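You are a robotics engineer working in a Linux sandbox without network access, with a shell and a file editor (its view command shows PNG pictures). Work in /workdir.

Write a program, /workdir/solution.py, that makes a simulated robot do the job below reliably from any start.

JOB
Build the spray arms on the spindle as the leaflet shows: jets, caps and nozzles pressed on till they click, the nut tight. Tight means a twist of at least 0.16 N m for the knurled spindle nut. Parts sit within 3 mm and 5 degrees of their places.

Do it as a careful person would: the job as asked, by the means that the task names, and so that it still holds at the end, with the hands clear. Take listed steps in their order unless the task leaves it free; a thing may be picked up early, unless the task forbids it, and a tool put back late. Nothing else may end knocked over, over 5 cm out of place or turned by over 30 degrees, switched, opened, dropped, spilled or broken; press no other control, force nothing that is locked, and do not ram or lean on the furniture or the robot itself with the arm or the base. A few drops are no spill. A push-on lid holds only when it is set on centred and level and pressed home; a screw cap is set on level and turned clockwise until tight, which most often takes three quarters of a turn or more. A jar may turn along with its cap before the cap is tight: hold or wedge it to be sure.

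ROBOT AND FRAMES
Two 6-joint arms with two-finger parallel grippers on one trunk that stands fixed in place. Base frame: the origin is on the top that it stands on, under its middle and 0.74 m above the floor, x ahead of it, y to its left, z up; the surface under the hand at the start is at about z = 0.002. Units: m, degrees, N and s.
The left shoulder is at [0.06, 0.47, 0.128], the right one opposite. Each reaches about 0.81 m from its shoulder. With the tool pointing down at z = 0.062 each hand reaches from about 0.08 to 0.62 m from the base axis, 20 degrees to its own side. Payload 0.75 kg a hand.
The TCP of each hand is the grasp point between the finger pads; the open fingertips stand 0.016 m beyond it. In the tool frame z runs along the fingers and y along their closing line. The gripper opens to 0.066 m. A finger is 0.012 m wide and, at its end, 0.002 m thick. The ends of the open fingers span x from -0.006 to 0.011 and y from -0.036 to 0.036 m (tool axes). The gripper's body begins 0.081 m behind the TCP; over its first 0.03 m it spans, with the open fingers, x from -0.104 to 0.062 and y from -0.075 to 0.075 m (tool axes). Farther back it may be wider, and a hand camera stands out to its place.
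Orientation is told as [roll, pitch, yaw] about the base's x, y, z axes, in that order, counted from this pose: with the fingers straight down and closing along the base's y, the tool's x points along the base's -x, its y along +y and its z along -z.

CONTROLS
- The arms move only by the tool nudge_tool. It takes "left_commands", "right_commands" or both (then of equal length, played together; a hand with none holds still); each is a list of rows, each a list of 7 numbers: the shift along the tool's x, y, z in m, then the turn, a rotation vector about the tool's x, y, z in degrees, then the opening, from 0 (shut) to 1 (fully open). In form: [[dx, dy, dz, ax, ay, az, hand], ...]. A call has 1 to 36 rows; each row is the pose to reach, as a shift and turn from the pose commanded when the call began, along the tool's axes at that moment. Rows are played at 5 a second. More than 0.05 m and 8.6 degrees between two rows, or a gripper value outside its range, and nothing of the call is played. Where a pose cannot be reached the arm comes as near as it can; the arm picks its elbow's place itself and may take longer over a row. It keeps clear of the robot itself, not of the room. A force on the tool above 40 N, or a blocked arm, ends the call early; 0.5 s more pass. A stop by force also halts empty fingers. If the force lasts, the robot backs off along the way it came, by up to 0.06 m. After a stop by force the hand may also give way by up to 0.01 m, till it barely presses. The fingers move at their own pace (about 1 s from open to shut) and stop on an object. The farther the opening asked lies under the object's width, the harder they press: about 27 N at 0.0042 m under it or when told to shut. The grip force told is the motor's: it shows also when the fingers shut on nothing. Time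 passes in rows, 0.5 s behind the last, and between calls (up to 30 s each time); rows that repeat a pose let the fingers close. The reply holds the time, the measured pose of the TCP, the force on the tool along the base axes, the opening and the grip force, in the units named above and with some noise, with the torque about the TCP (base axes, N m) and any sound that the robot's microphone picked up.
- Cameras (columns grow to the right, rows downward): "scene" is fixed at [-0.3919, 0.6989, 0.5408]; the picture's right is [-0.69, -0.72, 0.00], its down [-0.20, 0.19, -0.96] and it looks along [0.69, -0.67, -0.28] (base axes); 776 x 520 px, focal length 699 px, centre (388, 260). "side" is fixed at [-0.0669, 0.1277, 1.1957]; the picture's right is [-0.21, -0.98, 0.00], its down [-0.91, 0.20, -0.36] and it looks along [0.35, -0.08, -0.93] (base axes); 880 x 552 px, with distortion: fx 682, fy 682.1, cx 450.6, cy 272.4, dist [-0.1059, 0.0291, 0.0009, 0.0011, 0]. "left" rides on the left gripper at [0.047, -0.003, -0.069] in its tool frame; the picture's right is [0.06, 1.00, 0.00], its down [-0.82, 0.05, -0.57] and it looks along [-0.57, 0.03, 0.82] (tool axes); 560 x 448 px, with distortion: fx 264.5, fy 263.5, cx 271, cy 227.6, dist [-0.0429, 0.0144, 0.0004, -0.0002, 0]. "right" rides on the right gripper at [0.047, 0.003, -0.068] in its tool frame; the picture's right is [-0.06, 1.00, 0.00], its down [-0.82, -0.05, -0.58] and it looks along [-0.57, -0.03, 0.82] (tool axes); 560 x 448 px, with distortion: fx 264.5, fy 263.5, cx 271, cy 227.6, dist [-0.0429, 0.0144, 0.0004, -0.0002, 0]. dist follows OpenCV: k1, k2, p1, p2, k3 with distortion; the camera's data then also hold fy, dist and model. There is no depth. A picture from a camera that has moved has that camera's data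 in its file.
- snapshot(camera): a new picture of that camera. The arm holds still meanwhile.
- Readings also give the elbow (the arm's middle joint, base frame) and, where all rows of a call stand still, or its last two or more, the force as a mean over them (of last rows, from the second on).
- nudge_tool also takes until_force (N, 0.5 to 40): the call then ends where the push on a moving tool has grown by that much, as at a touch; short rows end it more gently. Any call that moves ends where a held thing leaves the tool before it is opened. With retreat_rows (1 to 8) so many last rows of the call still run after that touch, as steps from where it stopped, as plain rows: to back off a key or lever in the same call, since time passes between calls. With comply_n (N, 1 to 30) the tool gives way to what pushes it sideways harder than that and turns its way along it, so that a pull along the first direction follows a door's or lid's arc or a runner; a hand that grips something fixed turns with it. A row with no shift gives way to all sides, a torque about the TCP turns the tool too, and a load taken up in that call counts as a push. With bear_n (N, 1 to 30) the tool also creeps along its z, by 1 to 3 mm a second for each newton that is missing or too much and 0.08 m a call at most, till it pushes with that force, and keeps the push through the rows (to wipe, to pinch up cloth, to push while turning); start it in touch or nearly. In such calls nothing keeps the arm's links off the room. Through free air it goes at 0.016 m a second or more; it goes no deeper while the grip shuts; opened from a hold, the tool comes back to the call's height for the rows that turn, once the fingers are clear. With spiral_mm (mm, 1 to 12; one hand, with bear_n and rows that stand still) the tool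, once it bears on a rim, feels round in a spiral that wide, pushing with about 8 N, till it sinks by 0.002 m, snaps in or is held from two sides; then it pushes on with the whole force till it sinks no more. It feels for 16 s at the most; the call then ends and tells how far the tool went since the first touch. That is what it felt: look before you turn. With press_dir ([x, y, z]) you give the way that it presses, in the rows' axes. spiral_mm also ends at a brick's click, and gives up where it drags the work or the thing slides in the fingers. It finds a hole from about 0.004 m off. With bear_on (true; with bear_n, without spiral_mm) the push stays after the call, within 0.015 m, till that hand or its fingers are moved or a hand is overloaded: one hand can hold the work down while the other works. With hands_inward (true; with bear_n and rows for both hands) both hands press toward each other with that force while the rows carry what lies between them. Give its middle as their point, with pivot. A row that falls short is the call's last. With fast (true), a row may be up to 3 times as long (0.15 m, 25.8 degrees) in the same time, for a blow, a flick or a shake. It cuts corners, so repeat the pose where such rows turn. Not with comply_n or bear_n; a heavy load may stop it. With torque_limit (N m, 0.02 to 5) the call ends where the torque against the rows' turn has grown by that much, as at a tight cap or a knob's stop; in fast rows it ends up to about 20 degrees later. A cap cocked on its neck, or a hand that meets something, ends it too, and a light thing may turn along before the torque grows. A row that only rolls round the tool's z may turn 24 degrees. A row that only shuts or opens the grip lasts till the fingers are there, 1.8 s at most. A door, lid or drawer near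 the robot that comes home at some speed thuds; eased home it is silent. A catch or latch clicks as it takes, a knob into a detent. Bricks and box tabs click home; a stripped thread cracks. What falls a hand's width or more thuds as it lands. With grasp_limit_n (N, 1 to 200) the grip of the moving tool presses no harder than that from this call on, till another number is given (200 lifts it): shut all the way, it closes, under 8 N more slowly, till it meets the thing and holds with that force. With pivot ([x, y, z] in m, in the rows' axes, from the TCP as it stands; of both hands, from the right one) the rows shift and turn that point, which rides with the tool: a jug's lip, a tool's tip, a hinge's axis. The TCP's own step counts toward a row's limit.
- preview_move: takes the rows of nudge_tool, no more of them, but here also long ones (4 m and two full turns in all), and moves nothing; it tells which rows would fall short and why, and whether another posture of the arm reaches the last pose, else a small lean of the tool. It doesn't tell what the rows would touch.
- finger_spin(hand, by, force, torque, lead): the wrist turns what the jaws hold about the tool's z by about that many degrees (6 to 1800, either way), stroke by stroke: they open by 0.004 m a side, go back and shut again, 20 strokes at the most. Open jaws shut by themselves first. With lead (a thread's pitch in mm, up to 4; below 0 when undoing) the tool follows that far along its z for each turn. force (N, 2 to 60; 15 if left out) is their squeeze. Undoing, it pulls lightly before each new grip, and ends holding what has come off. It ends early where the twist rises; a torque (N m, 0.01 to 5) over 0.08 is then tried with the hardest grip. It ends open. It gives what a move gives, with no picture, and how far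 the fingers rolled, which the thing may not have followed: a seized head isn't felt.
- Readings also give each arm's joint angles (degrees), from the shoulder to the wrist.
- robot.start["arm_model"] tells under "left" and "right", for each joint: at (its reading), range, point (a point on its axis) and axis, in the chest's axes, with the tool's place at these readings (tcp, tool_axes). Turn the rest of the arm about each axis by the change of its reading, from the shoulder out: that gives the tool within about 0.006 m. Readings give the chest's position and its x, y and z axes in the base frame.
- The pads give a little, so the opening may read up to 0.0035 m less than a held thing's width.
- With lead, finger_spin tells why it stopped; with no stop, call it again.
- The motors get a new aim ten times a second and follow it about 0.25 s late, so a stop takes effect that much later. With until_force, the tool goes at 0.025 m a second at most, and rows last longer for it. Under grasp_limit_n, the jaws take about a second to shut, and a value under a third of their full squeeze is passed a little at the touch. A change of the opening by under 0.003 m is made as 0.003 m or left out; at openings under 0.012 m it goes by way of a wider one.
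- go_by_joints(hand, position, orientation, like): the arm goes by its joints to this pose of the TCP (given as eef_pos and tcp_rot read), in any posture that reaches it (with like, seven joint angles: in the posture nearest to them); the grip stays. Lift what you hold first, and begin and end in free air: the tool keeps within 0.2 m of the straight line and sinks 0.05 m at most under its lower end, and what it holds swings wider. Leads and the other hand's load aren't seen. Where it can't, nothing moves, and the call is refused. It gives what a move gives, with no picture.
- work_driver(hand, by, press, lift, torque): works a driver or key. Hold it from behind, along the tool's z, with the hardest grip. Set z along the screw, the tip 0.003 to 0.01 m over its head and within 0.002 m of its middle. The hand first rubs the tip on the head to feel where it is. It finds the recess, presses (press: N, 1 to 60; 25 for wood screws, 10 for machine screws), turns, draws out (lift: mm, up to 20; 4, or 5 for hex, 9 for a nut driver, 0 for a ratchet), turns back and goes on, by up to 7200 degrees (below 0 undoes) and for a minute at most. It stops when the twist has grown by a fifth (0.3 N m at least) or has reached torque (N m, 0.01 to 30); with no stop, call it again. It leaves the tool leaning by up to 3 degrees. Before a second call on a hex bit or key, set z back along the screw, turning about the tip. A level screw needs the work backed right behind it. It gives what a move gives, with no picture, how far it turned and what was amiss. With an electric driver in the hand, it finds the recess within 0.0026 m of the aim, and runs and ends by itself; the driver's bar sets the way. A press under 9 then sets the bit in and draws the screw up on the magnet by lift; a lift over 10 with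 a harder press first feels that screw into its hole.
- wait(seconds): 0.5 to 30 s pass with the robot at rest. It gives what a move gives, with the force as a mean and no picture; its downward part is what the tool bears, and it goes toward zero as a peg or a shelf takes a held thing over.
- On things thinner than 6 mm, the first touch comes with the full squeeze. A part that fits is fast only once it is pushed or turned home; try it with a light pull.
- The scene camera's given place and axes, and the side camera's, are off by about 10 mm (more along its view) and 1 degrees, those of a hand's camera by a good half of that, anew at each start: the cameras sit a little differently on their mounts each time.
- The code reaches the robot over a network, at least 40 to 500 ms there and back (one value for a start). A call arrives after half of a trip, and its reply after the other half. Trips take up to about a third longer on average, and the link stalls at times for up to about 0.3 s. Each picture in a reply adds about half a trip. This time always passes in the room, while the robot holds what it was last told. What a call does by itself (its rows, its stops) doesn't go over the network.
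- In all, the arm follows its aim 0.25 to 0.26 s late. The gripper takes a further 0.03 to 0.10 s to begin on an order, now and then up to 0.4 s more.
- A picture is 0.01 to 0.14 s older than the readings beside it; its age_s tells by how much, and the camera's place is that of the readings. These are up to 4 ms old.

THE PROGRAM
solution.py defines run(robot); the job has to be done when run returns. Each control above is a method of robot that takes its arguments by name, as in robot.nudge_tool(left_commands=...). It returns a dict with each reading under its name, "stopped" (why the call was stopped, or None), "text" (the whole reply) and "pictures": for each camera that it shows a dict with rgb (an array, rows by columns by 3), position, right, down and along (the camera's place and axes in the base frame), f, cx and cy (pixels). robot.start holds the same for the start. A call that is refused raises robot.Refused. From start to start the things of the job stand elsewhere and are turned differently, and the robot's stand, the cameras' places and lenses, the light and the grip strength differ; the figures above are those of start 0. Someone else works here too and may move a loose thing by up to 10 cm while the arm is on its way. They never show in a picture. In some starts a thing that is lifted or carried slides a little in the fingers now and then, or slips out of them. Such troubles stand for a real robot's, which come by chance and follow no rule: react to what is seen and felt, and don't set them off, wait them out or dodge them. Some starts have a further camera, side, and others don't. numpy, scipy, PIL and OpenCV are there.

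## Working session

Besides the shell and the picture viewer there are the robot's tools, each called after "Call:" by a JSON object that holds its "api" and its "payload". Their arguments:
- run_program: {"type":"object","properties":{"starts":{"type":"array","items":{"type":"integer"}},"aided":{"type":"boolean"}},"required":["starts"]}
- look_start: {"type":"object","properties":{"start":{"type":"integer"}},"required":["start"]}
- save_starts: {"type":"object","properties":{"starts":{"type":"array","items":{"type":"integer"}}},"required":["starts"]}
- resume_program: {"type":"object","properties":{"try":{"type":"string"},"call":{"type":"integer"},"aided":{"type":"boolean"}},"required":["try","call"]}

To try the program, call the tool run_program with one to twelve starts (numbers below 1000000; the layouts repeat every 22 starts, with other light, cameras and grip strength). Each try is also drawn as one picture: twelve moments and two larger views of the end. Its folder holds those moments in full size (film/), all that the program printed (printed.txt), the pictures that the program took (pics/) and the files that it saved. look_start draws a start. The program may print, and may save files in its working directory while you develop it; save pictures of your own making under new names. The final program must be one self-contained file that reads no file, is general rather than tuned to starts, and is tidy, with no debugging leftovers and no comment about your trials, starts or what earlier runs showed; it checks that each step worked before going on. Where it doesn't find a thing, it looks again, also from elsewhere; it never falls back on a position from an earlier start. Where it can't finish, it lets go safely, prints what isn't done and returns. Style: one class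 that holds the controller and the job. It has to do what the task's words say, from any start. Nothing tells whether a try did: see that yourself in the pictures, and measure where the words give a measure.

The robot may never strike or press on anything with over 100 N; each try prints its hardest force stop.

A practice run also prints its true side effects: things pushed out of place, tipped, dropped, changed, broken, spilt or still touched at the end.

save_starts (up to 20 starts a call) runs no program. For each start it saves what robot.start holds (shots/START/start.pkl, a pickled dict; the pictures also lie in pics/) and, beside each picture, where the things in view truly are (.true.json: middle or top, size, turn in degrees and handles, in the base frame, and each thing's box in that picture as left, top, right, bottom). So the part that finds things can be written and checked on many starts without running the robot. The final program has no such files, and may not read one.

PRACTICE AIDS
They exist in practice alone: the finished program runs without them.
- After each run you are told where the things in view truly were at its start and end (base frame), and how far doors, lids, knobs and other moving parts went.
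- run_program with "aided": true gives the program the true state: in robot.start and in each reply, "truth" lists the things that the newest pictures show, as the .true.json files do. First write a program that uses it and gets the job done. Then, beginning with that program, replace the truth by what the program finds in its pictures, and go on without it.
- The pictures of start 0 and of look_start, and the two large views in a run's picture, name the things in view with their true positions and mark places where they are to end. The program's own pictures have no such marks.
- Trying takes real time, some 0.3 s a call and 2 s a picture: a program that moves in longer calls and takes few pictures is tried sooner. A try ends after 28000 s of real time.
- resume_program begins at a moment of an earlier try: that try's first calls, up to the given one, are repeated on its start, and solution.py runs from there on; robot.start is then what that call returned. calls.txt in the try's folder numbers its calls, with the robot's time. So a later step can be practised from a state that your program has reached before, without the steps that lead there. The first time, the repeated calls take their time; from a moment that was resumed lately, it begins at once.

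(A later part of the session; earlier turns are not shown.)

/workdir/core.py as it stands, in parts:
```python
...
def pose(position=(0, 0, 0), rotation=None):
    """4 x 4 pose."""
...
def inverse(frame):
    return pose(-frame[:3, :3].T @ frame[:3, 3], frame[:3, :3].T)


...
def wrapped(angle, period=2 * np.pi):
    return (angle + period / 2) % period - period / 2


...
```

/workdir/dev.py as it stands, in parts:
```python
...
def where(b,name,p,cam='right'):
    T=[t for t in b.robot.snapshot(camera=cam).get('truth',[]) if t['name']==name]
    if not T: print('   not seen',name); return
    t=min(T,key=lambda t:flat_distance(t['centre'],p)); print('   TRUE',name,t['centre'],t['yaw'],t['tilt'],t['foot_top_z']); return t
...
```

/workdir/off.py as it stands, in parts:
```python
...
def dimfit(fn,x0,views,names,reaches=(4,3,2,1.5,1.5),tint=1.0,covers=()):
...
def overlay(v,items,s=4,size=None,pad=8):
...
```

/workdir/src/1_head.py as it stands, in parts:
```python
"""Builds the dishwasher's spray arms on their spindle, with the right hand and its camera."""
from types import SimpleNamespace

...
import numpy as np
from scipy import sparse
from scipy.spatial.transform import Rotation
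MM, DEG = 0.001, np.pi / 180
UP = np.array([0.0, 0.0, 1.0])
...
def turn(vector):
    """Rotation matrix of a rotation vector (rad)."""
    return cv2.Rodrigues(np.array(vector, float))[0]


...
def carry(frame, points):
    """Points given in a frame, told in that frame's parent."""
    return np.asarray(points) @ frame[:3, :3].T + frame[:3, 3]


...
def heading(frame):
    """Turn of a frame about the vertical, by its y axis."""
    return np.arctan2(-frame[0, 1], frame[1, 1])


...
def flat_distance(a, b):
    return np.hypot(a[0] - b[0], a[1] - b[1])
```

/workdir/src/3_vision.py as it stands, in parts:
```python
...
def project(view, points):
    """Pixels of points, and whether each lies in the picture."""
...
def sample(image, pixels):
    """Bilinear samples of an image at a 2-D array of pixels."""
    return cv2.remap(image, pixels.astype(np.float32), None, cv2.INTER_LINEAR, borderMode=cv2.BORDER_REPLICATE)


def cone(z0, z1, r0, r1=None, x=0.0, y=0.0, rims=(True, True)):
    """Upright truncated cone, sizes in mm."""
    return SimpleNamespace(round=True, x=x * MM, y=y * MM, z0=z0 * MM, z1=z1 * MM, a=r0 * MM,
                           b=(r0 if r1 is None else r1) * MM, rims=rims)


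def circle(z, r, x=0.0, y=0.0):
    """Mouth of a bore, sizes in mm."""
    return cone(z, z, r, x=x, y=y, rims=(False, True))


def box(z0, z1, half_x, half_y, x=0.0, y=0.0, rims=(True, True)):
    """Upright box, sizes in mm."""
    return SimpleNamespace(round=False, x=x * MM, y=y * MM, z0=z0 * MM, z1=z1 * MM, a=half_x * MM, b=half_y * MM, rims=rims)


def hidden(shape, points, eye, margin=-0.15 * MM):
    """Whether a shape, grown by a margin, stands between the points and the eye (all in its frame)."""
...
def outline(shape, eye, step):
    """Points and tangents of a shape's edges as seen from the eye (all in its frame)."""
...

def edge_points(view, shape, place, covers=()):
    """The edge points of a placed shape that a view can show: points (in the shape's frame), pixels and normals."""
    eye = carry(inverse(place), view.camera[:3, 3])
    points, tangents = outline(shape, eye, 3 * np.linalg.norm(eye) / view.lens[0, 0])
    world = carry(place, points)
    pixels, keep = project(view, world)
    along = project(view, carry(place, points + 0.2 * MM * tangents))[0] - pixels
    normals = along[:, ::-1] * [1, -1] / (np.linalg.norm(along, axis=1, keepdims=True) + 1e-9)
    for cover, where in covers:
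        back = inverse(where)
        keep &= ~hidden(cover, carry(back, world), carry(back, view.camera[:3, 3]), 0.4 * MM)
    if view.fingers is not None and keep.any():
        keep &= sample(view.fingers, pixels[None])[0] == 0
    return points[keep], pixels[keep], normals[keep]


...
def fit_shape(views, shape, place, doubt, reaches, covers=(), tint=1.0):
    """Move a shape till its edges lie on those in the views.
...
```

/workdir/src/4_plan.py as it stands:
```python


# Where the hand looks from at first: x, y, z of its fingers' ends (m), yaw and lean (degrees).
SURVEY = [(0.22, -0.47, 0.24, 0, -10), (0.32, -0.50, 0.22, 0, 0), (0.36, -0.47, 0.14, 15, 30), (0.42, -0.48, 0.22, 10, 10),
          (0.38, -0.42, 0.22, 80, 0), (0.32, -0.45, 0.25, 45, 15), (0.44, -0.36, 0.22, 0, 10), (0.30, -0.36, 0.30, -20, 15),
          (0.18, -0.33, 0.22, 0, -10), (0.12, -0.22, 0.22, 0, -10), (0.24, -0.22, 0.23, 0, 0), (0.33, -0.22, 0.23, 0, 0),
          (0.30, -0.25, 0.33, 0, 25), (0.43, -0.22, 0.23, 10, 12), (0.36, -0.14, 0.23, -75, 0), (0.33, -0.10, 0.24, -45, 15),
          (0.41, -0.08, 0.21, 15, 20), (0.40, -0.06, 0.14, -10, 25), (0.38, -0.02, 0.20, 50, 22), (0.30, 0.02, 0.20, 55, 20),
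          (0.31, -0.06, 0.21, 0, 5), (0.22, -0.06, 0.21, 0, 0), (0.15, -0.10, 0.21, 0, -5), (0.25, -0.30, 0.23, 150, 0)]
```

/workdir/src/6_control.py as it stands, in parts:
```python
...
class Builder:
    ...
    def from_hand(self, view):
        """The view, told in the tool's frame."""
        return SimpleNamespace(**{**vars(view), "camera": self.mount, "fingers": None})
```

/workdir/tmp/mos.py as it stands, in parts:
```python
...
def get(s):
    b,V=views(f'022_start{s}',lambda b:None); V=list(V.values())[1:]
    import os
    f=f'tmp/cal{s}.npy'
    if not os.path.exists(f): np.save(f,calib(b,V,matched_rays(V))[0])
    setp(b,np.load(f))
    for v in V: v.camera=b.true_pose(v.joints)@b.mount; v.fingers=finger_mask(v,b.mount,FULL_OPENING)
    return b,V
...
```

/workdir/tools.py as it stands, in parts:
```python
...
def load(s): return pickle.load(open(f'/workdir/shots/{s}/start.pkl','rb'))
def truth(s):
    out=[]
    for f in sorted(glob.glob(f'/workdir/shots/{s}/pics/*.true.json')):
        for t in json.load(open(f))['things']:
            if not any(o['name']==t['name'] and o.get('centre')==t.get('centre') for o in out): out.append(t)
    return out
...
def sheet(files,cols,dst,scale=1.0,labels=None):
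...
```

View /workdir/tmp/a.png

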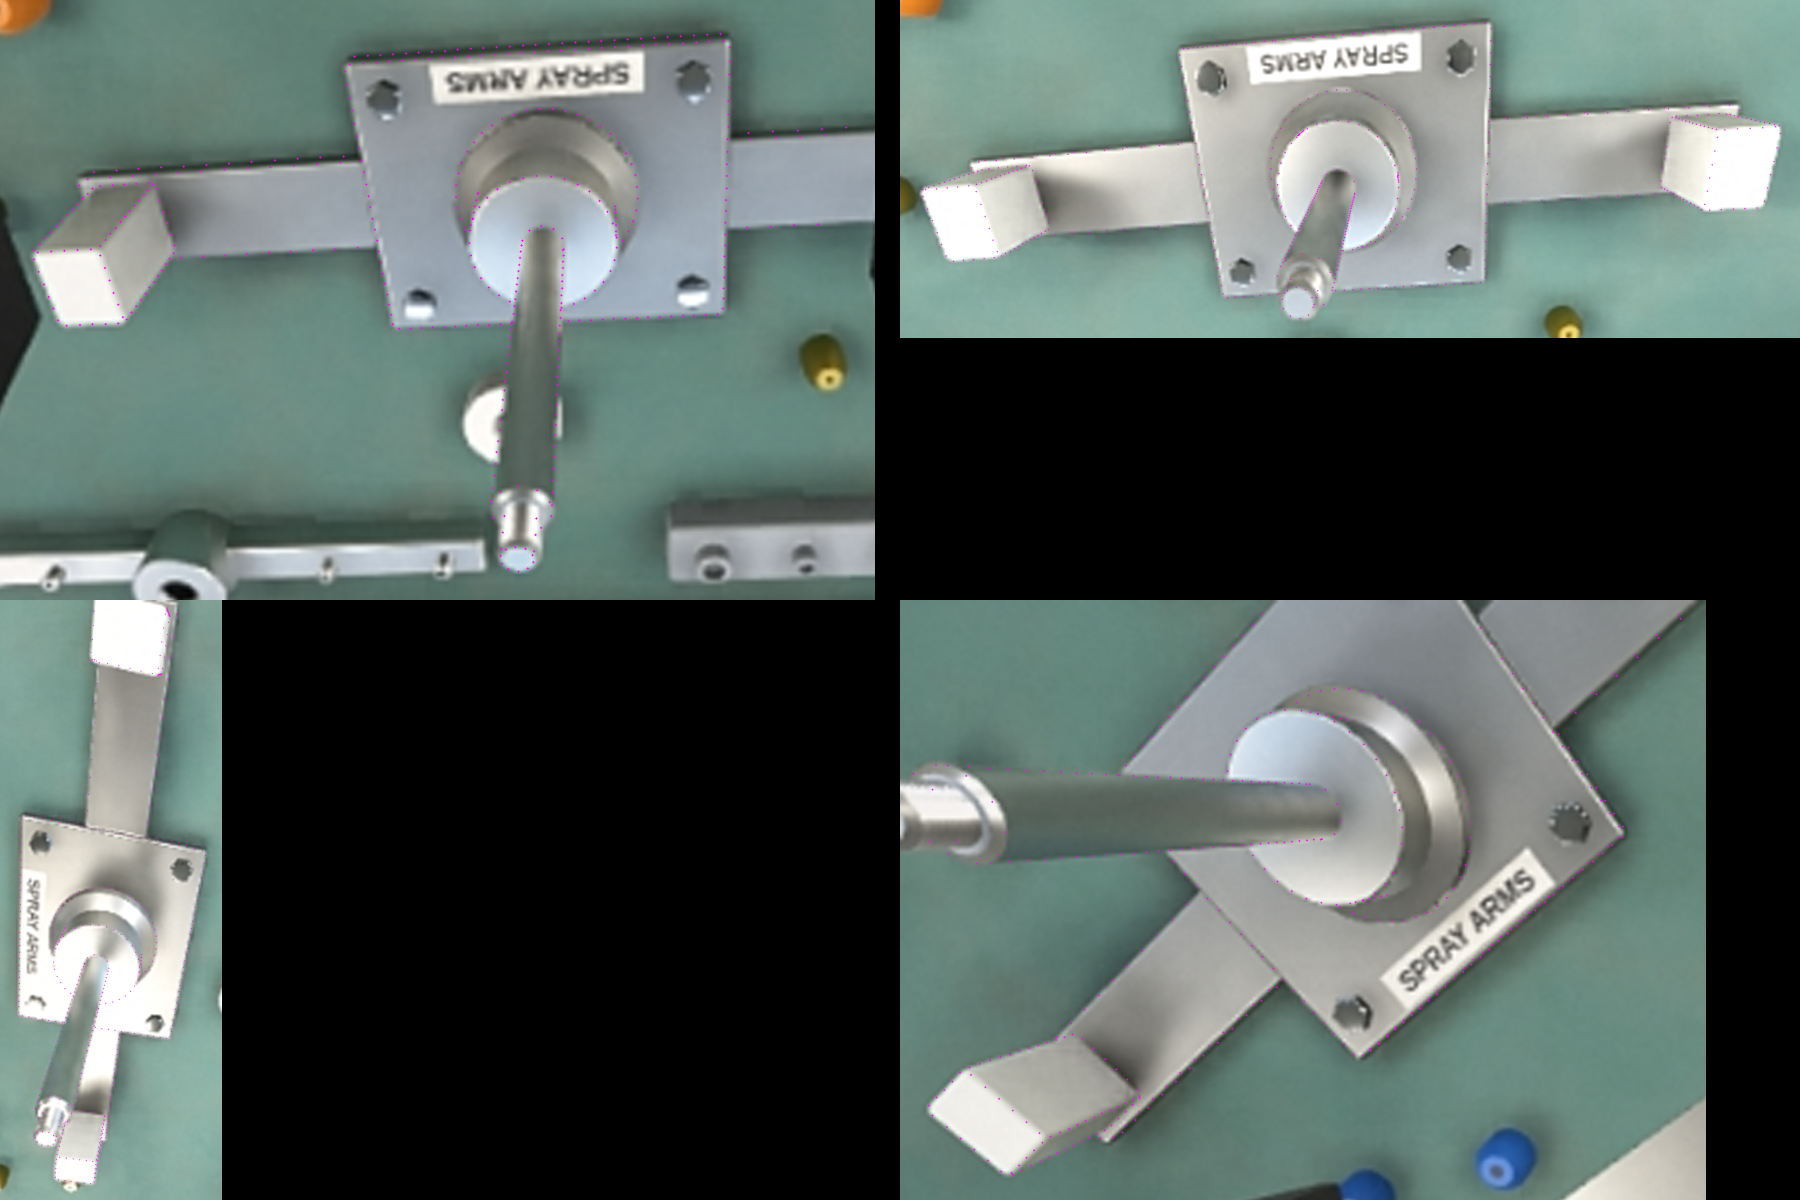

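```bash
cd /workdir; cat > tmp/dim3.py <<'E'
from mos import *
I=[]
def wash(x): return [box(0,x[3],x[4],x[5]),cone(0,x[6],x[7]),circle(x[6],x[8])]+[s for k in(-1,1) for y,r,m in((x[9],x[13],x[14]),(x[10],x[13],x[14]),(x[11],x[13],x[14]),(x[12],x[15],x[16])) for s in(cone(x[3],x[17]-1,r,y=k*y,rims=(1,0)),circle(x[17],m,y=k*y))],at(x[0],x[1],0,x[2])
def rinse(x): return [box(0,x[3],x[4],x[5]),cone(0,x[6],x[7]),circle(x[6],x[8])]+[s for k in(-1,1) for y in x[9:11] for s in(cone(x[3],x[13]-1,x[11],y=k*y,rims=(1,0)),circle(x[13],x[12],y=k*y))],at(x[0],x[1],0,x[2])
for s in (7,8,13,15,16,21):
    b,V=get(s); G=np.load(f'tmp/G{s}.npy')@pose([0,0,.002])
    for v in V: v.camera=inverse(G)@v.camera
    t=[t for t in truth(s) if t['name']=='wash arm'][0]; W=[v for v in V if np.linalg.norm(v.camera[:3,3]-t['centre'])<.33]
    x=dimfit(wash,[t['centre'][0]*1e3,t['centre'][1]*1e3,wrapped(t['yaw']+90,180),16.8,13.5,162,26,21.5,7.5,48,80,112,146,4.1,2.3,5.7,4.3,26],W,'x y a h hx hy H R rb y1 y2 y3 y4 r m r2 m2 top',reaches=(3,2,1.5,1.5))
    if s==15: I+=[overlay(V[18],[wash(x)],4,(1700,600))]; print(t)
for s in (7,8,13,15,16,21):
    b,V=get(s); G=np.load(f'tmp/G{s}.npy')@pose([0,0,.002])
    for v in V: v.camera=inverse(G)@v.camera
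    t=[t for t in truth(s) if t['name']=='rinse arm'][0]; W=[v for v in V if np.linalg.norm(v.camera[:3,3]-t['centre'])<.33]
    x=dimfit(rinse,[t['centre'][0]*1e3,t['centre'][1]*1e3,wrapped(t['yaw']+90,180),13.8,7.3,113,30,17.1,7.5,54,98,3.4,1.35,23],W,'x y a h hx hy H R rb y1 y2 r m top',reaches=(3,2,1.5,1.5))
    if s==15: I+=[overlay(V[3],[rinse(x)],8,(1700,600))]; print(t)
sheet(I,1,'tmp/a.png')
E
python3 tmp/dim3.py
```

```text
x=485.01 y=-62.09 a=0.01 h=16.36 hx=13.78 hy=161.89 H=25.14 R=21.88 rb=5.89 y1=47.98 y2=80.11 y3=112.26 y4=146.33 r=2.97 m=1.77 r2=4.94 m2=3.84 top=25.62 inl 0.81 1265
x=478.82 y=-79.07 a=-0.64 h=16.17 hx=13.60 hy=161.69 H=25.07 R=21.83 rb=5.95 y1=47.89 y2=80.00 y3=111.95 y4=146.00 r=3.02 m=1.91 r2=5.06 m2=4.02 top=25.63 inl 0.84 1195
x=485.00 y=-61.91 a=0.01 h=15.71 hx=13.76 hy=161.97 H=24.83 R=21.91 rb=5.97 y1=48.03 y2=80.09 y3=112.12 y4=146.28 r=2.97 m=1.76 r2=4.83 m2=3.73 top=25.14 inl 0.81 1259
x=486.51 y=-32.39 a=-0.32 h=15.91 hx=13.72 hy=162.02 H=24.97 R=21.87 rb=6.01 y1=48.13 y2=80.22 y3=112.39 y4=146.43 r=3.27 m=2.07 r2=5.10 m2=4.13 top=25.41 inl 0.84 1488
{'name': 'wash arm', 'centre': [0.486, -0.032, 0.015], 'size': [0.324, 0.042, 0.026], 'yaw': -90.0, 'tilt': 0, 'foot_top_z': [0.002, 0.028], 'box': [-20, 195, 65, 218]}
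x=477.03 y=-51.09 a=-6.52 h=16.77 hx=13.61 hy=161.65 H=25.80 R=21.76 rb=6.00 y1=48.02 y2=80.01 y3=112.02 y4=146.09 r=3.08 m=1.92 r2=4.95 m2=3.99 top=26.19 inl 0.81 1267
x=484.94 y=-62.08 a=0.00 h=16.59 hx=13.70 hy=161.43 H=25.62 R=21.79 rb=5.88 y1=47.90 y2=79.90 y3=111.87 y4=145.87 r=3.13 m=1.91 r2=5.04 m2=4.00 top=26.03 inl 0.79 1204
x=485.14 y=-380.09 a=0.00 h=13.96 hx=8.01 hy=114.86 H=28.93 R=17.95 rb=6.17 y1=54.86 y2=99.76 r=3.13 m=0.70 top=22.34 inl 0.7 1053
x=488.81 y=-380.26 a=-3.34 h=14.22 hx=7.78 hy=114.68 H=29.50 R=17.77 rb=6.37 y1=54.33 y2=99.25 r=2.90 m=0.03 top=22.13 inl 0.78 1065
x=462.66 y=-366.30 a=-16.82 h=12.79 hx=8.23 hy=115.33 H=28.40 R=18.01 rb=6.09 y1=55.23 y2=100.14 r=3.13 m=1.08 top=21.92 inl 0.69 1039
x=484.95 y=-380.43 a=-0.05 h=14.38 hx=7.72 hy=114.53 H=29.32 R=17.72 rb=6.20 y1=54.00 y2=99.00 r=2.66 m=0.02 top=22.28 inl 0.77 959
{'name': 'rinse arm', 'centre': [0.485, -0.38, 0.017], 'size': [0.232, 0.034, 0.03], 'yaw': -90.0, 'tilt': 0, 'foot_top_z': [0.002, 0.032]}
x=470.48 y=-360.09 a=0.86 h=13.85 hx=7.91 hy=114.96 H=29.26 R=17.81 rb=6.00 y1=55.12 y2=99.70 r=2.50 m=-0.00 top=21.42 inl 0.76 516
x=479.93 y=-367.47 a=-2.89 h=14.41 hx=7.86 hy=114.79 H=29.36 R=17.78 rb=6.15 y1=55.03 y2=97.57 r=3.33 m=1.08 top=22.93 inl 0.7 887
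```

View /workdir/tmp/a.png

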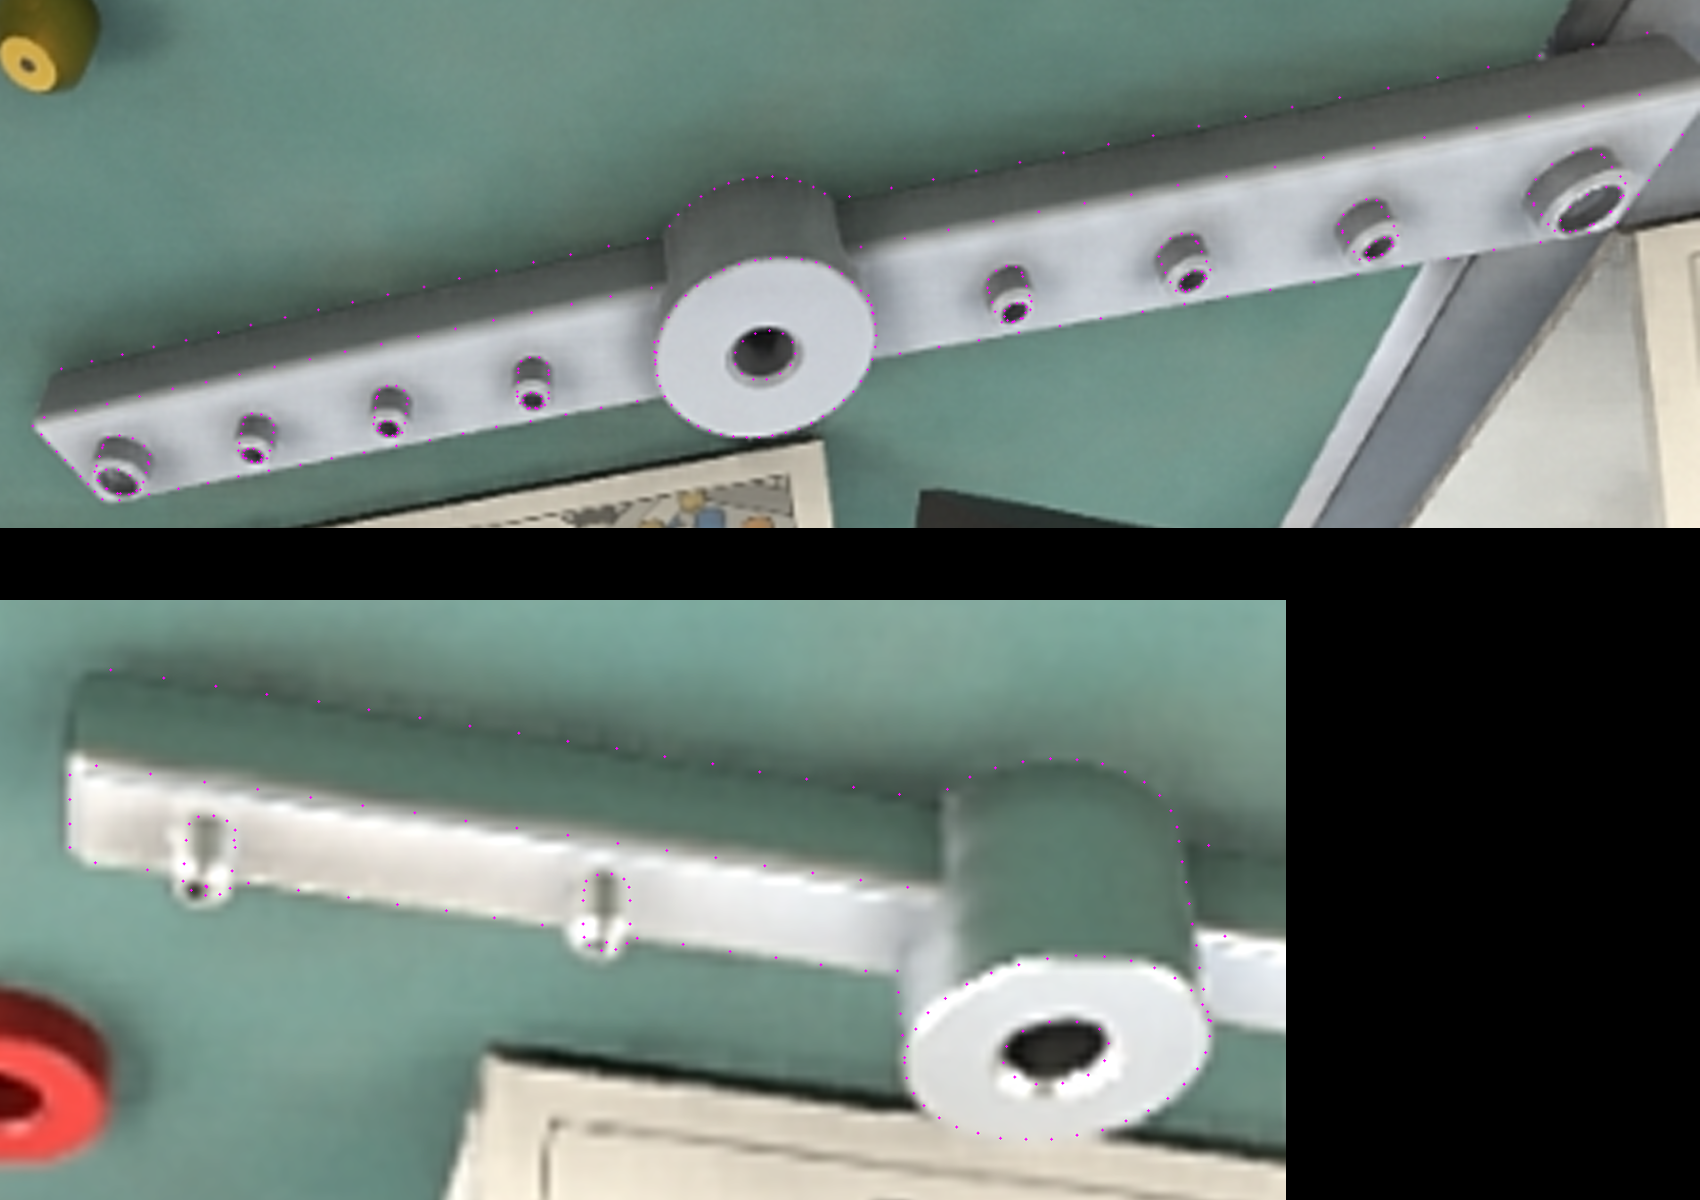

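```bash
cd /workdir; git init -q 2>/dev/null; mkdir -p old; mv src/vis.py old/; mv src/3b_calib.py src/4_calib.py; mv src/4_plan.py src/7_survey.py; mv src/6_control.py src/8_control.py
sed -i 's/^from scipy import sparse$/from scipy.ndimage import maximum_filter/; s/^from types import SimpleNamespace/from itertools import combinations\nfrom types import SimpleNamespace/' src/1_head.py
sed -i "/^exec(open/d" tmp/cal.py
cat > src/5_find.py <<'E'


# ---------------------------------------------------------------- the things of the job

def small_part(name, count, colour, grip, *shape):
    """A round part. Its colour is a hue (degrees) with a saturation, or a word; grip is how high the fingers' ends go."""
    return SimpleNamespace(name=name, count=count, colour=colour, grip=grip * MM, shape=list(shape), stubs=None,
                           radius=max(solid.a for solid in shape), height=max(solid.z1 for solid in shape))


def spray_arm(name, bar, hub, top, stubs):
    """A bar along y with a hub; each stub is told by its distance from the hub, its radius and that of its mouth."""
    stubs = {side * y * MM: [cone(bar.z1 / MM, top - 1.5, radius, y=side * y, rims=(True, False)), circle(top, mouth, y=side * y)]
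             for y, radius, mouth in stubs for side in (-1, 1)}
    return SimpleNamespace(name=name, count=1, colour=None, grip=bar.z1 + 3 * MM, stubs=stubs, stub_top=top * MM, bar=bar,
                           radius=hub.a, height=hub.z1, shape=[bar, hub, circle(hub.z1 / MM, 7)] + sum(stubs.values(), []))


JET = cone(0, 13, 8.5, rims=(True, False)), cone(13, 18, 8.5, 5, rims=(False, True)), circle(18, 2)
RING = small_part("bearing ring", 2, "white", 3, cone(0, 12, 16.9), circle(12, 7))
SLEEVE = small_part("spacer sleeve", 1, "black", 6, cone(0, 22, 11.9), circle(22, 7))
WASHER = small_part("thrust washer", 1, (29, 0.9), 2, cone(0, 9, 14.9), circle(9, 7))
CAP = small_part("flushing cap", 2, (150, 0.6), 3, cone(0, 15, 10.8, rims=(True, False)), cone(15, 17, 10.8, 9.5, rims=(False, True)))
DRIVE_JET = small_part("drive jet", 2, (62, 0.78), 3, *JET)
WASH_JET = small_part("wash jet", 4, (-77, 0.78), 3, *JET)
NOZZLE = small_part("rinse nozzle", 4, (96, 0.58), 2.5, cone(0, 10, 7, rims=(True, False)), cone(10, 17, 7, 4, rims=(False, True)),
                    circle(17, 1))
NUT = small_part("spindle nut", 1, "black", 8, cone(0, 7, 10.5), cone(7, 20, 15.7, rims=(True, False)),
                 cone(20, 22, 15.7, 14.1, rims=(False, True)))
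WASH_ARM = spray_arm("wash arm", box(0, 16.7, 13.7, 162), cone(0, 25.8, 21.8), 26,
                     [(48, 4.1, 2.3), (80, 4.1, 2.3), (112, 4.1, 2.3), (146, 5.7, 4.3)])
RINSE_ARM = spray_arm("rinse arm", box(0, 14, 7.8, 115), cone(0, 29.8, 17.7), 23.5, [(55, 3.45, 1.4), (100, 3.45, 1.4)])
STAND = SimpleNamespace(name="stand", count=1, colour=None, radius=70 * MM, height=0.0, shape=[
    box(0, 7.1, 44, 54.6), box(0, 5.1, 14.4, 144.7), box(5, 50.5, 11.8, 9.6, y=130.1), box(5, 50.5, 11.8, 9.6, y=-130.1),
    cone(7, 14, 27.6, 20.7, rims=(True, False)), cone(14, 39.4, 20.7, rims=(False, True)), cone(39.4, 151.4, 5.8),
    cone(151.4, 164, 3.9, rims=(False, False)), circle(165.1, 3)])
KINDS = [WASH_ARM, RINSE_ARM, RING, WASHER, NUT, SLEEVE, CAP, DRIVE_JET, WASH_JET, NOZZLE]
COLLAR_TOP, SHAFT_TOP, SPINDLE_TOP = 40 * MM, 154 * MM, 166 * MM


# ---------------------------------------------------------------- finding things on the bench

CELL = 2 * MM
BENCH = np.stack(np.meshgrid(np.arange(0, 0.68, CELL), np.arange(-0.64, 0.22, CELL), [12 * MM], indexing="ij"), -1)[:, :, 0]


def doubts(x, y, z, tilt=0.01, yaw=0.01):
    """For fit_shape, from mm and degrees."""
    return np.array([x * MM, y * MM, z * MM, tilt * DEG, tilt * DEG, yaw * DEG])


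def bench_picture(views, covers):
    """The bench from straight above: for each cell, the median colour over the views that show it (else not a number)."""
    layers = []
    for view in views:
        blocked = view.fingers.copy()
        for shape, place in covers:
            for solid in shape:
                if place[2, 3] + solid.z1 > 35 * MM:
                    pixels = project(view, carry(place, surface([solid], 1.0)))[0]
                    cv2.fillConvexPoly(blocked, cv2.convexHull(np.int32(pixels)), 255)
        pixels, shown = project(view, BENCH)
        rays = BENCH - view.camera[:3, 3]
        shown &= (sample(blocked, pixels) == 0) & (rays[..., 2] < -0.5 * np.linalg.norm(rays, axis=2))
        layers.append(np.where(shown[..., None], sample(view.lab, pixels), np.nan))
    layers = np.sort(layers, axis=0)
    count = np.isfinite(layers).sum(0, keepdims=True)
    return (np.take_along_axis(layers, (count - 1) // 2, 0) + np.take_along_axis(layers, count // 2, 0))[0] / 2


def saturations(lab):
    """Hue and saturation as a complex number, which shadows hardly change."""
    return (lab[..., 1] + 1j * lab[..., 2]) / (lab[..., 0] + 16)


def likeness(lab, colour):
    """How well Lab colours match a part's, from 0 to 1."""
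    tint = saturations(lab)
    if isinstance(colour, str):
        shade = (lab[..., 0] - 35) / 60 if colour == "white" else (55 - lab[..., 0]) / 22
        return np.nan_to_num(np.clip(shade, 0, 1) * np.exp(-(np.abs(tint) / 0.25) ** 4))
    tint = tint * np.exp(-1j * colour[0] * DEG) / colour[1]
    return np.nan_to_num(np.exp(-(np.minimum(tint.real - 1, 0) / 0.45) ** 4 - (np.angle(tint) / (17 * DEG)) ** 4))


def peaks(score, count, least):
    """The cells of a score's highest peaks."""
    cells = np.argwhere((score == maximum_filter(score, 11)) & (score > least))
    return [tuple(cell) for cell in cells[np.argsort(-score[tuple(cells.T)])[:count]]]


def spots_by_colour(picture, kind):
    """Where a patch of a round part's colour and size stands out."""
    away = np.hypot(*np.mgrid[-13:14, -13:14]) * CELL
    inside = (away < 0.85 * kind.radius) & (away > 7 * MM if kind is RING else True)
    outside = (away > kind.radius + 2 * MM) & (away < kind.radius + 8 * MM)
    bore = away < 4 * MM if kind is RING else outside
    score = cv2.filter2D(likeness(picture, kind.colour), -1, inside / inside.sum() - 0.5 * (outside / outside.sum() + bore / bore.sum()))
    return [pose(BENCH[cell] * [1, 1, 0]) for cell in peaks(score, kind.count + 5, 0.1)]


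def spots_by_outline(picture, kind):
    """Where, and turned how, the edges run as those of a long thing do."""
    slopes = cv2.Sobel(picture, -1, 0, 1) + 1j * cv2.Sobel(picture, -1, 1, 0)
    field = np.nan_to_num((slopes ** 2).sum(2))
    field /= np.abs(field) + 30 ** 2
    field = [cv2.GaussianBlur(half, None, 1) for half in (field.real, field.imag)]
    points, tangents = outline(kind.shape[:3], 10 * UP, 4 * MM)
    yaws, scores = np.arange(-90, 90, 2.5) * DEG, []
    for yaw in yaws:
        cells = np.round(points @ turn(yaw * UP).T / CELL).astype(int) + 85
        pattern = np.zeros((171, 171), complex)
        pattern[cells[:, 0], cells[:, 1]] = -((tangents[:, 0] + 1j * tangents[:, 1]) * np.exp(1j * yaw)) ** 2 / len(points)
        scores.append(cv2.filter2D(field[0], -1, pattern.real) + cv2.filter2D(field[1], -1, pattern.imag))
    best = np.argmax(scores, 0)
    return [pose(BENCH[cell] * [1, 1, 0], turn(yaws[best[cell]] * UP)) for cell in peaks(np.max(scores, 0), 6, 0.1)]


def colour_share(views, kind, place, covers=()):
    """How much of a placed part shows its colour."""
    if kind.colour is None:
        return 1.0
    angles = np.arange(12) * 30 * DEG
    points = carry(place, [[0.7 * kind.radius * np.cos(angle), 0.7 * kind.radius * np.sin(angle), share * kind.height]
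                           for angle in angles for share in (0.5, 0.8)])
    shares = []
    for view in views:
        pixels, shown = project(view, points)
        shown &= uncovered(view, points, pixels, covers)
        shares += list(likeness(sample(view.lab, pixels[None])[0], kind.colour)[shown])
    return np.mean(shares) if len(shares) >= 8 else 0.0


def nearest_views(views, point, count=6):
    """The views that show a point from nearest."""
    shown = []
    for view in views:
        pixel, inside = project(view, point[None])
        if inside[0] and not sample(view.fingers, pixel[None])[0, 0]:
            shown.append(view)
    return sorted(shown, key=lambda view: np.linalg.norm(view.camera[:3, 3] - point))[:count]


def sightings(views, picture, kind, covers):
    """The places where a thing of that kind seems to stand, each with a score from 0 to 1, the best first."""
    found = []
    for spot in (spots_by_colour if kind.colour else spots_by_outline)(picture, kind):
        near = nearest_views(views, spot[:3, 3] + 10 * MM * UP)
        place, share = fit_shape(near, kind.shape, spot, doubts(4, 4, 2, yaw=0.01 if kind.colour else 3), (6, 4, 2.5, 1.5), covers)
        found.append((share * min(1.0, 2 * colour_share(near, kind, place, covers)), place))
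    return sorted(found, key=lambda sighting: -sighting[0])
E
python3 - <<'E'
s=open('/workdir/src/3_vision.py').read()
s=s.replace('''    for cover, where in covers:
        back = inverse(where)
        keep &= ~hidden(cover, carry(back, world), carry(back, view.camera[:3, 3]), 0.4 * MM)
    if view.fingers is not None and keep.any():
        keep &= sample(view.fingers, pixels[None])[0] == 0
    return points[keep]''','''    if keep.any():
        keep &= uncovered(view, world, pixels, covers)
    return points[keep]''')
s=s.replace('''def edge_points(''','''def surface(shape, step):
    """Points all over a shape's sides and tops, about a step apart."""
    def spread(low, high):
        return np.linspace(low, high, int((high - low) / step) + 2)

    points = []
    for solid in shape:
        if solid.round:
            rings = [(np.interp(z, (solid.z0, solid.z1), (solid.a, solid.b)), z) for z in spread(solid.z0, solid.z1)]
            for radius, z in rings + [(radius, solid.z1) for radius in spread(0, solid.b)[:-1]]:
                angles = np.linspace(0, 2 * np.pi, int(2 * np.pi * radius / step) + 8, endpoint=False)
                points.append(np.stack([solid.x + radius * np.cos(angles), solid.y + radius * np.sin(angles), 0 * angles + z], 1))
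        else:
            x, y, z = np.meshgrid(spread(-solid.a, solid.a), spread(-solid.b, solid.b), spread(solid.z0, solid.z1))
            outer = (np.abs(x) == solid.a) | (np.abs(y) == solid.b) | (z == solid.z1)
            points.append(np.stack([x + solid.x, y + solid.y, z], -1)[outer])
    return np.vstack(points)


def uncovered(view, points, pixels, covers):
    """Whether neither the fingers nor any of the placed shapes stand before the points."""
    free = sample(view.fingers, pixels[None])[0] == 0
    for shape, place in covers:
        back = inverse(place)
        free &= ~hidden(shape, carry(back, points), carry(back, view.camera[:3, 3]), 0.4 * MM)
    return free


def edge_points(''')
open('/workdir/src/3_vision.py','w').write(s)
s=open('/workdir/src/8_control.py').read()
s=s.replace('"fingers": None}','"fingers": 0 * view.fingers}')
open('/workdir/src/8_control.py','w').write(s)
E
sh build.sh
cat > tmp/fd.py <<'E'
from mos import *
for s in (2,5,7,8,10,12,13,15,16,21):
    b,V=get(s); G=np.load(f'tmp/G{s}.npy')@pose([0,0,.002])
    for v in V: v.camera=inverse(G)@v.camera
    t0=time.time(); pic=bench_picture(V,[]); t1=time.time(); S=sightings(V,pic,STAND,[]); T=truth(s)
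    print('start',s,'stand',['%.2f'%a for a,p in S],S[0][1][:3,3]*1000,heading(S[0][1])/DEG,'t %.1f %.1f'%(t1-t0,time.time()-t1))
    cov=[(STAND.shape,S[0][1])]; pic=bench_picture(V,cov); out=[]
    for k in KINDS:
        S=sightings(V,pic,k,cov); o=[]
        for i,(a,p) in enumerate(S[:k.count+1]):
            d=min([flat_distance(t['centre'],p[:3,3]) for t in T if t['name']==k.name]+[1])
            o.append(('|' if i==k.count else '')+'%.2f%s'%(a,'' if d<.003 else '?'))
        out.append(k.name.split()[-1]+' '+' '.join(o))
    print('   ',' ; '.join(out),'t %.1f'%(time.time()-t0))
E
python3 tmp/fd.py
```

```text
start 2 stand ['0.77', '0.24', '0.24', '0.18', '0.17', '0.13'] [ 341.83 -230.06    0.06] 0.0289196986216141 t 0.3 1.0
    arm 0.78 |0.28? ; arm 0.72 |0.31? ; ring 0.73 0.64 |0.20? ; washer 0.62 |0.31? ; nut 0.83? |0.49? ; sleeve 0.78 |0.41? ; cap 0.81 0.74 ; jet 0.84 0.82 ; jet 0.87 0.85 0.84 0.69 |0.17? ; nozzle 0.79? 0.72 0.70 0.67? |0.32? t 4.7
start 5 stand ['0.83', '0.24', '0.18', '0.18'] [ 341.95 -230.45   -0.84] -0.0034076443525350355 t 0.3 1.0
    arm 0.85 |0.30? ; arm 0.80 |0.29? ; ring 0.84 0.75 |0.33? ; washer 0.83 |0.28? ; nut 0.87? |0.47? ; sleeve 0.91 |0.52? ; cap 0.86 0.82 ; jet 0.97 0.92 ; jet 0.94 0.92 0.88 0.88 |0.06? ; nozzle 0.98 0.96? 0.96? 0.93 |0.34? t 5.3
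start 7 stand ['0.80', '0.30', '0.17', '0.17', '0.13'] [ 342.06 -230.09    0.2 ] 0.029977464412333 t 0.4 1.2
    arm 0.78 |0.32? ; arm 0.74 |0.29? ; ring 0.74 0.65 |0.33? ; washer 0.67 |0.30? ; nut 0.87? |0.46? ; sleeve 0.72 |0.35? ; cap 0.80 0.74 ; jet 0.92 0.90 ; jet 0.92 0.92 0.89 0.85 |0.04? ; nozzle 0.90? 0.89 0.78 0.72? |0.30? t 5.7
start 8 stand ['0.82', '0.33', '0.30', '0.20', '0.17', '0.15'] [ 342.16 -230.1    -0.16] 0.054347795616092424 t 0.4 1.2
    arm 0.84 |0.27? ; arm 0.79 |0.27? ; ring 0.76 0.69 |0.32? ; washer 0.73 |0.26? ; nut 0.90? |0.38? ; sleeve 0.89 |0.23? ; cap 0.91 0.83 ; jet 0.96 0.91 ; jet 0.93 0.91 0.91 0.89 ; nozzle 0.95? 0.95 0.91 0.45? |0.35? t 5.8
start 10 stand ['0.83', '0.29', '0.20', '0.18', '0.16'] [ 342.15 -230.09    0.1 ] 0.05271469061210755 t 0.4 1.2
    arm 0.82 |0.47? ; arm 0.73 |0.28? ; ring 0.80 0.73 |0.23? ; washer 0.80 |0.28? ; nut 0.42? |0.26? ; sleeve 0.48? |0.33? ; cap 0.88 0.86 ; jet 0.90 0.89 ; jet 0.94 0.92 0.89 0.83 |0.05? ; nozzle 0.92 0.88 0.87? 0.81? |0.34? t 6.2
start 12 stand ['0.78', '0.32', '0.20', '0.19', '0.18', '0.17'] [ 342.41 -229.53    0.24] 0.07599987209345374 t 0.4 1.2
    arm 0.83 |0.29? ; arm 0.80 |0.31? ; ring 0.81 0.73 |0.22? ; washer 0.80 |0.31? ; nut 0.89? |0.36? ; sleeve 0.52? |0.29? ; cap 0.79 0.68 ; jet 0.92 0.87 ; jet 0.88 0.87 0.81 0.78 |0.04? ; nozzle 0.93 0.93? 0.89 0.82? |0.36? t 5.8
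start 13 stand ['0.77', '0.29', '0.18', '0.16', '0.15', '0.14'] [ 341.99 -229.98    0.04] 0.0258050646664877 t 0.4 1.3
    arm 0.76 |0.44? ; arm 0.69 |0.27? ; ring 0.53 0.53 |0.21? ; washer 0.63 |0.27? ; nut 0.32? |0.31? ; sleeve 0.78 |0.45? ; cap 0.85 0.84 ; jet 0.87 0.81 ; jet 0.89 0.88 0.88 0.86 |0.07? ; nozzle 0.90? 0.82? 0.79 0.78 |0.34? t 6.0
start 15 stand ['0.86', '0.21', '0.19', '0.17', '0.15', '0.15'] [ 342.32 -230.24   -0.12] -0.03079840869914428 t 0.4 1.3
    arm 0.86 |0.30? ; arm 0.80 |0.27? ; ring 0.83 0.82 |0.26? ; washer 0.85 |0.29? ; nut 0.39? |0.29? ; sleeve 0.91 |0.48? ; cap 0.94 0.94 ; jet 0.94 0.93 ; jet 0.96 0.94 0.91 0.90 ; nozzle 0.97 0.97? 0.95 0.94? |0.36? t 5.9
start 16 stand ['0.82', '0.31', '0.19', '0.17', '0.15', '0.13'] [ 342.23 -229.94    0.1 ] 0.030958397796169036 t 0.4 1.3
    arm 0.84 |0.47? ; arm 0.78 |0.27? ; ring 0.79 0.71 |0.30? ; washer 0.77 |0.26? ; nut 0.90? |0.36? ; sleeve 0.91 |0.29? ; cap 0.93 0.91 ; jet 0.92 0.76 ; jet 0.93 0.91 0.91 0.90 ; nozzle 0.98? 0.95 0.93 0.61? |0.21? t 6.1
start 21 stand ['0.82', '0.34', '0.32', '0.22', '0.21', '0.13'] [ 342.3  -229.94   -0.42] -0.04055697859800876 t 0.4 1.4
    arm 0.82 |0.31? ; arm 0.77 |0.30? ; ring 0.78 0.64 |0.33? ; washer 0.71 |0.25? ; nut 0.34? |0.27? ; sleeve 0.88 |0.36? ; cap 0.90 0.84 ; jet 0.96 0.92 ; jet 0.95 0.93 0.87 0.49 ; nozzle 0.89? 0.87 0.76 0.76? |0.32? t 6.5
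```

```bash
cd /workdir; cat > tmp/fd2.py <<'E'
from mos import *
I=[];N=[]
for s,k in ((10,NUT),(10,SLEEVE),(13,NUT),(15,NUT),(21,NUT),(12,SLEEVE),(8,NOZZLE),(21,WASH_JET)):
    b,V=get(s); G=np.load(f'tmp/G{s}.npy')@pose([0,0,.002])
    for v in V: v.camera=inverse(G)@v.camera
    cov=[(STAND.shape,at(342.2,-230.1,0))]; pic=bench_picture(V,cov)
    a,p=sightings(V,pic,k,cov)[k.count-1]; W=nearest_views(V,p[:3,3]+.01*UP); print(s,k.name,a,p[:3,3]*1000,len(W),colour_share(W,k,p,cov),[np.round(x[:2,3]*1000) for x in spots_by_colour(pic,k)][:4])
    for v in (W*3)[:3]: I.append(overlay(v,[(k.shape,p)],8,(300,300),14)); N.append(s)
sheet(I,6,'tmp/a.png',1,N)
E
python3 tmp/fd2.py
```

```text
10 spindle nut 0.4166666666666667 [ 2.93 42.51  0.09] 1 0.73385 [array([ 0., 40.]), array([ 398., -122.]), array([ 108., -338.]), array([464., -74.])]
10 spacer sleeve 0.48484848484848486 [ 4.12 30.05 -0.44] 1 0.68875235 [array([236., 162.]), array([236., 188.]), array([ 108., -334.]), array([ 0., 28.])]
13 spindle nut 0.3157894736842105 [ 71.93 147.11  -0.32] 1 0.94035053 [array([252., -72.]), array([ 210., -504.]), array([  70., -562.]), array([ 0., 30.])]
15 spindle nut 0.3888888888888889 [ 3.97 35.9   0.25] 1 0.8022995 [array([234., -54.]), array([ 0., 32.]), array([  18., -554.]), array([  30., -438.])]
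21 spindle nut 0.34285714285714286 [ 6.24 35.02 -0.1 ] 1 0.8313896 [array([ 154., -374.]), array([ 52., 138.]), array([ 0., 30.]), array([ 62., 116.])]
12 spacer sleeve 0.5151515151515151 [-0.   63.75 -0.09] 1 0.80096084 [array([ 64., 142.]), array([ 76., 120.]), array([  68., -570.]), array([ 0., 64.])]
8 rinse nozzle 0.44871794871794873 [ 203.12 -505.45    0.27] 5 0.5781874331357509 [array([ 438., -438.]), array([ 406., -152.]), array([ 252., -366.]), array([418., 218.])]
21 wash jet 0.4936708860759494 [221.06 -70.64   0.28] 4 0.8377828693119372 [array([ 426., -226.]), array([ 378., -294.]), array([350.,  82.]), array([220., -72.])]
```

```bash
cd /workdir; cat > tmp/fd2.py <<'E'
from mos import *
I=[];N=[]
for s,k,q in ((10,NUT,(108,-338)),(10,SLEEVE,(398,-122)),(13,NUT,(210,-504)),(15,NUT,(76,-338)),(21,NUT,(254,-300)),(12,SLEEVE,(400,40)),(8,NOZZLE,(203,-505)),(21,WASH_JET,(221,-70))):
    b,V=get(s); G=np.load(f'tmp/G{s}.npy')@pose([0,0,.002])
    for v in V: v.camera=inverse(G)@v.camera
    cov=[(STAND.shape,at(342.2,-230.1,0))]; pic=bench_picture(V,cov)
    sp=min(spots_by_colour(pic,k),key=lambda p:flat_distance(p[:3,3]*1000,q)); print(s,k.name,sp[:2,3]*1000)
    if flat_distance(sp[:3,3]*1000,q)>15: sp=at(*q,0)
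    W=nearest_views(V,sp[:3,3]+.01*UP); p,sh=fit_shape(W,k.shape,sp,doubts(4,4,2),(6,4,2.5,1.5),cov); print('   ',sh,p[:3,3]*1000,len(W),colour_share(W,k,p,cov))
    for v in (W*3)[:3]: I.append(overlay(v,[(k.shape,p)],8,(300,300),14)); N.append(s)
sheet(I,6,'tmp/a.png',1,N)
E
python3 tmp/fd2.py
```

```text
10 spindle nut [ 108. -338.]
    0.18324607329842932 [ 108.1  -337.58   -2.02] 4 0.80526274
10 spacer sleeve [514. -90.]
    0.8738461538461538 [ 397.83 -122.27   -0.09] 6 0.97504526
13 spindle nut [ 210. -504.]
    0.27586206896551724 [ 210.77 -507.38    2.99] 5 0.5667564
15 spindle nut [  30. -438.]
    0.25862068965517243 [  76.28 -339.41    0.08] 1 0.9990445
21 spindle nut [ 154. -374.]
    0.8810975609756098 [ 252.62 -303.42    0.89] 6 0.91598004
12 spacer sleeve [ 76. 120.]
    0.8469387755102041 [397.74  32.74  -0.01] 6 0.9767222
8 rinse nozzle [ 204. -504.]
    0.44871794871794873 [ 203.12 -505.45    0.27] 5 0.5781874331357509
21 wash jet [220. -72.]
    0.4936708860759494 [221.06 -70.64   0.28] 4 0.8377828693119372
```

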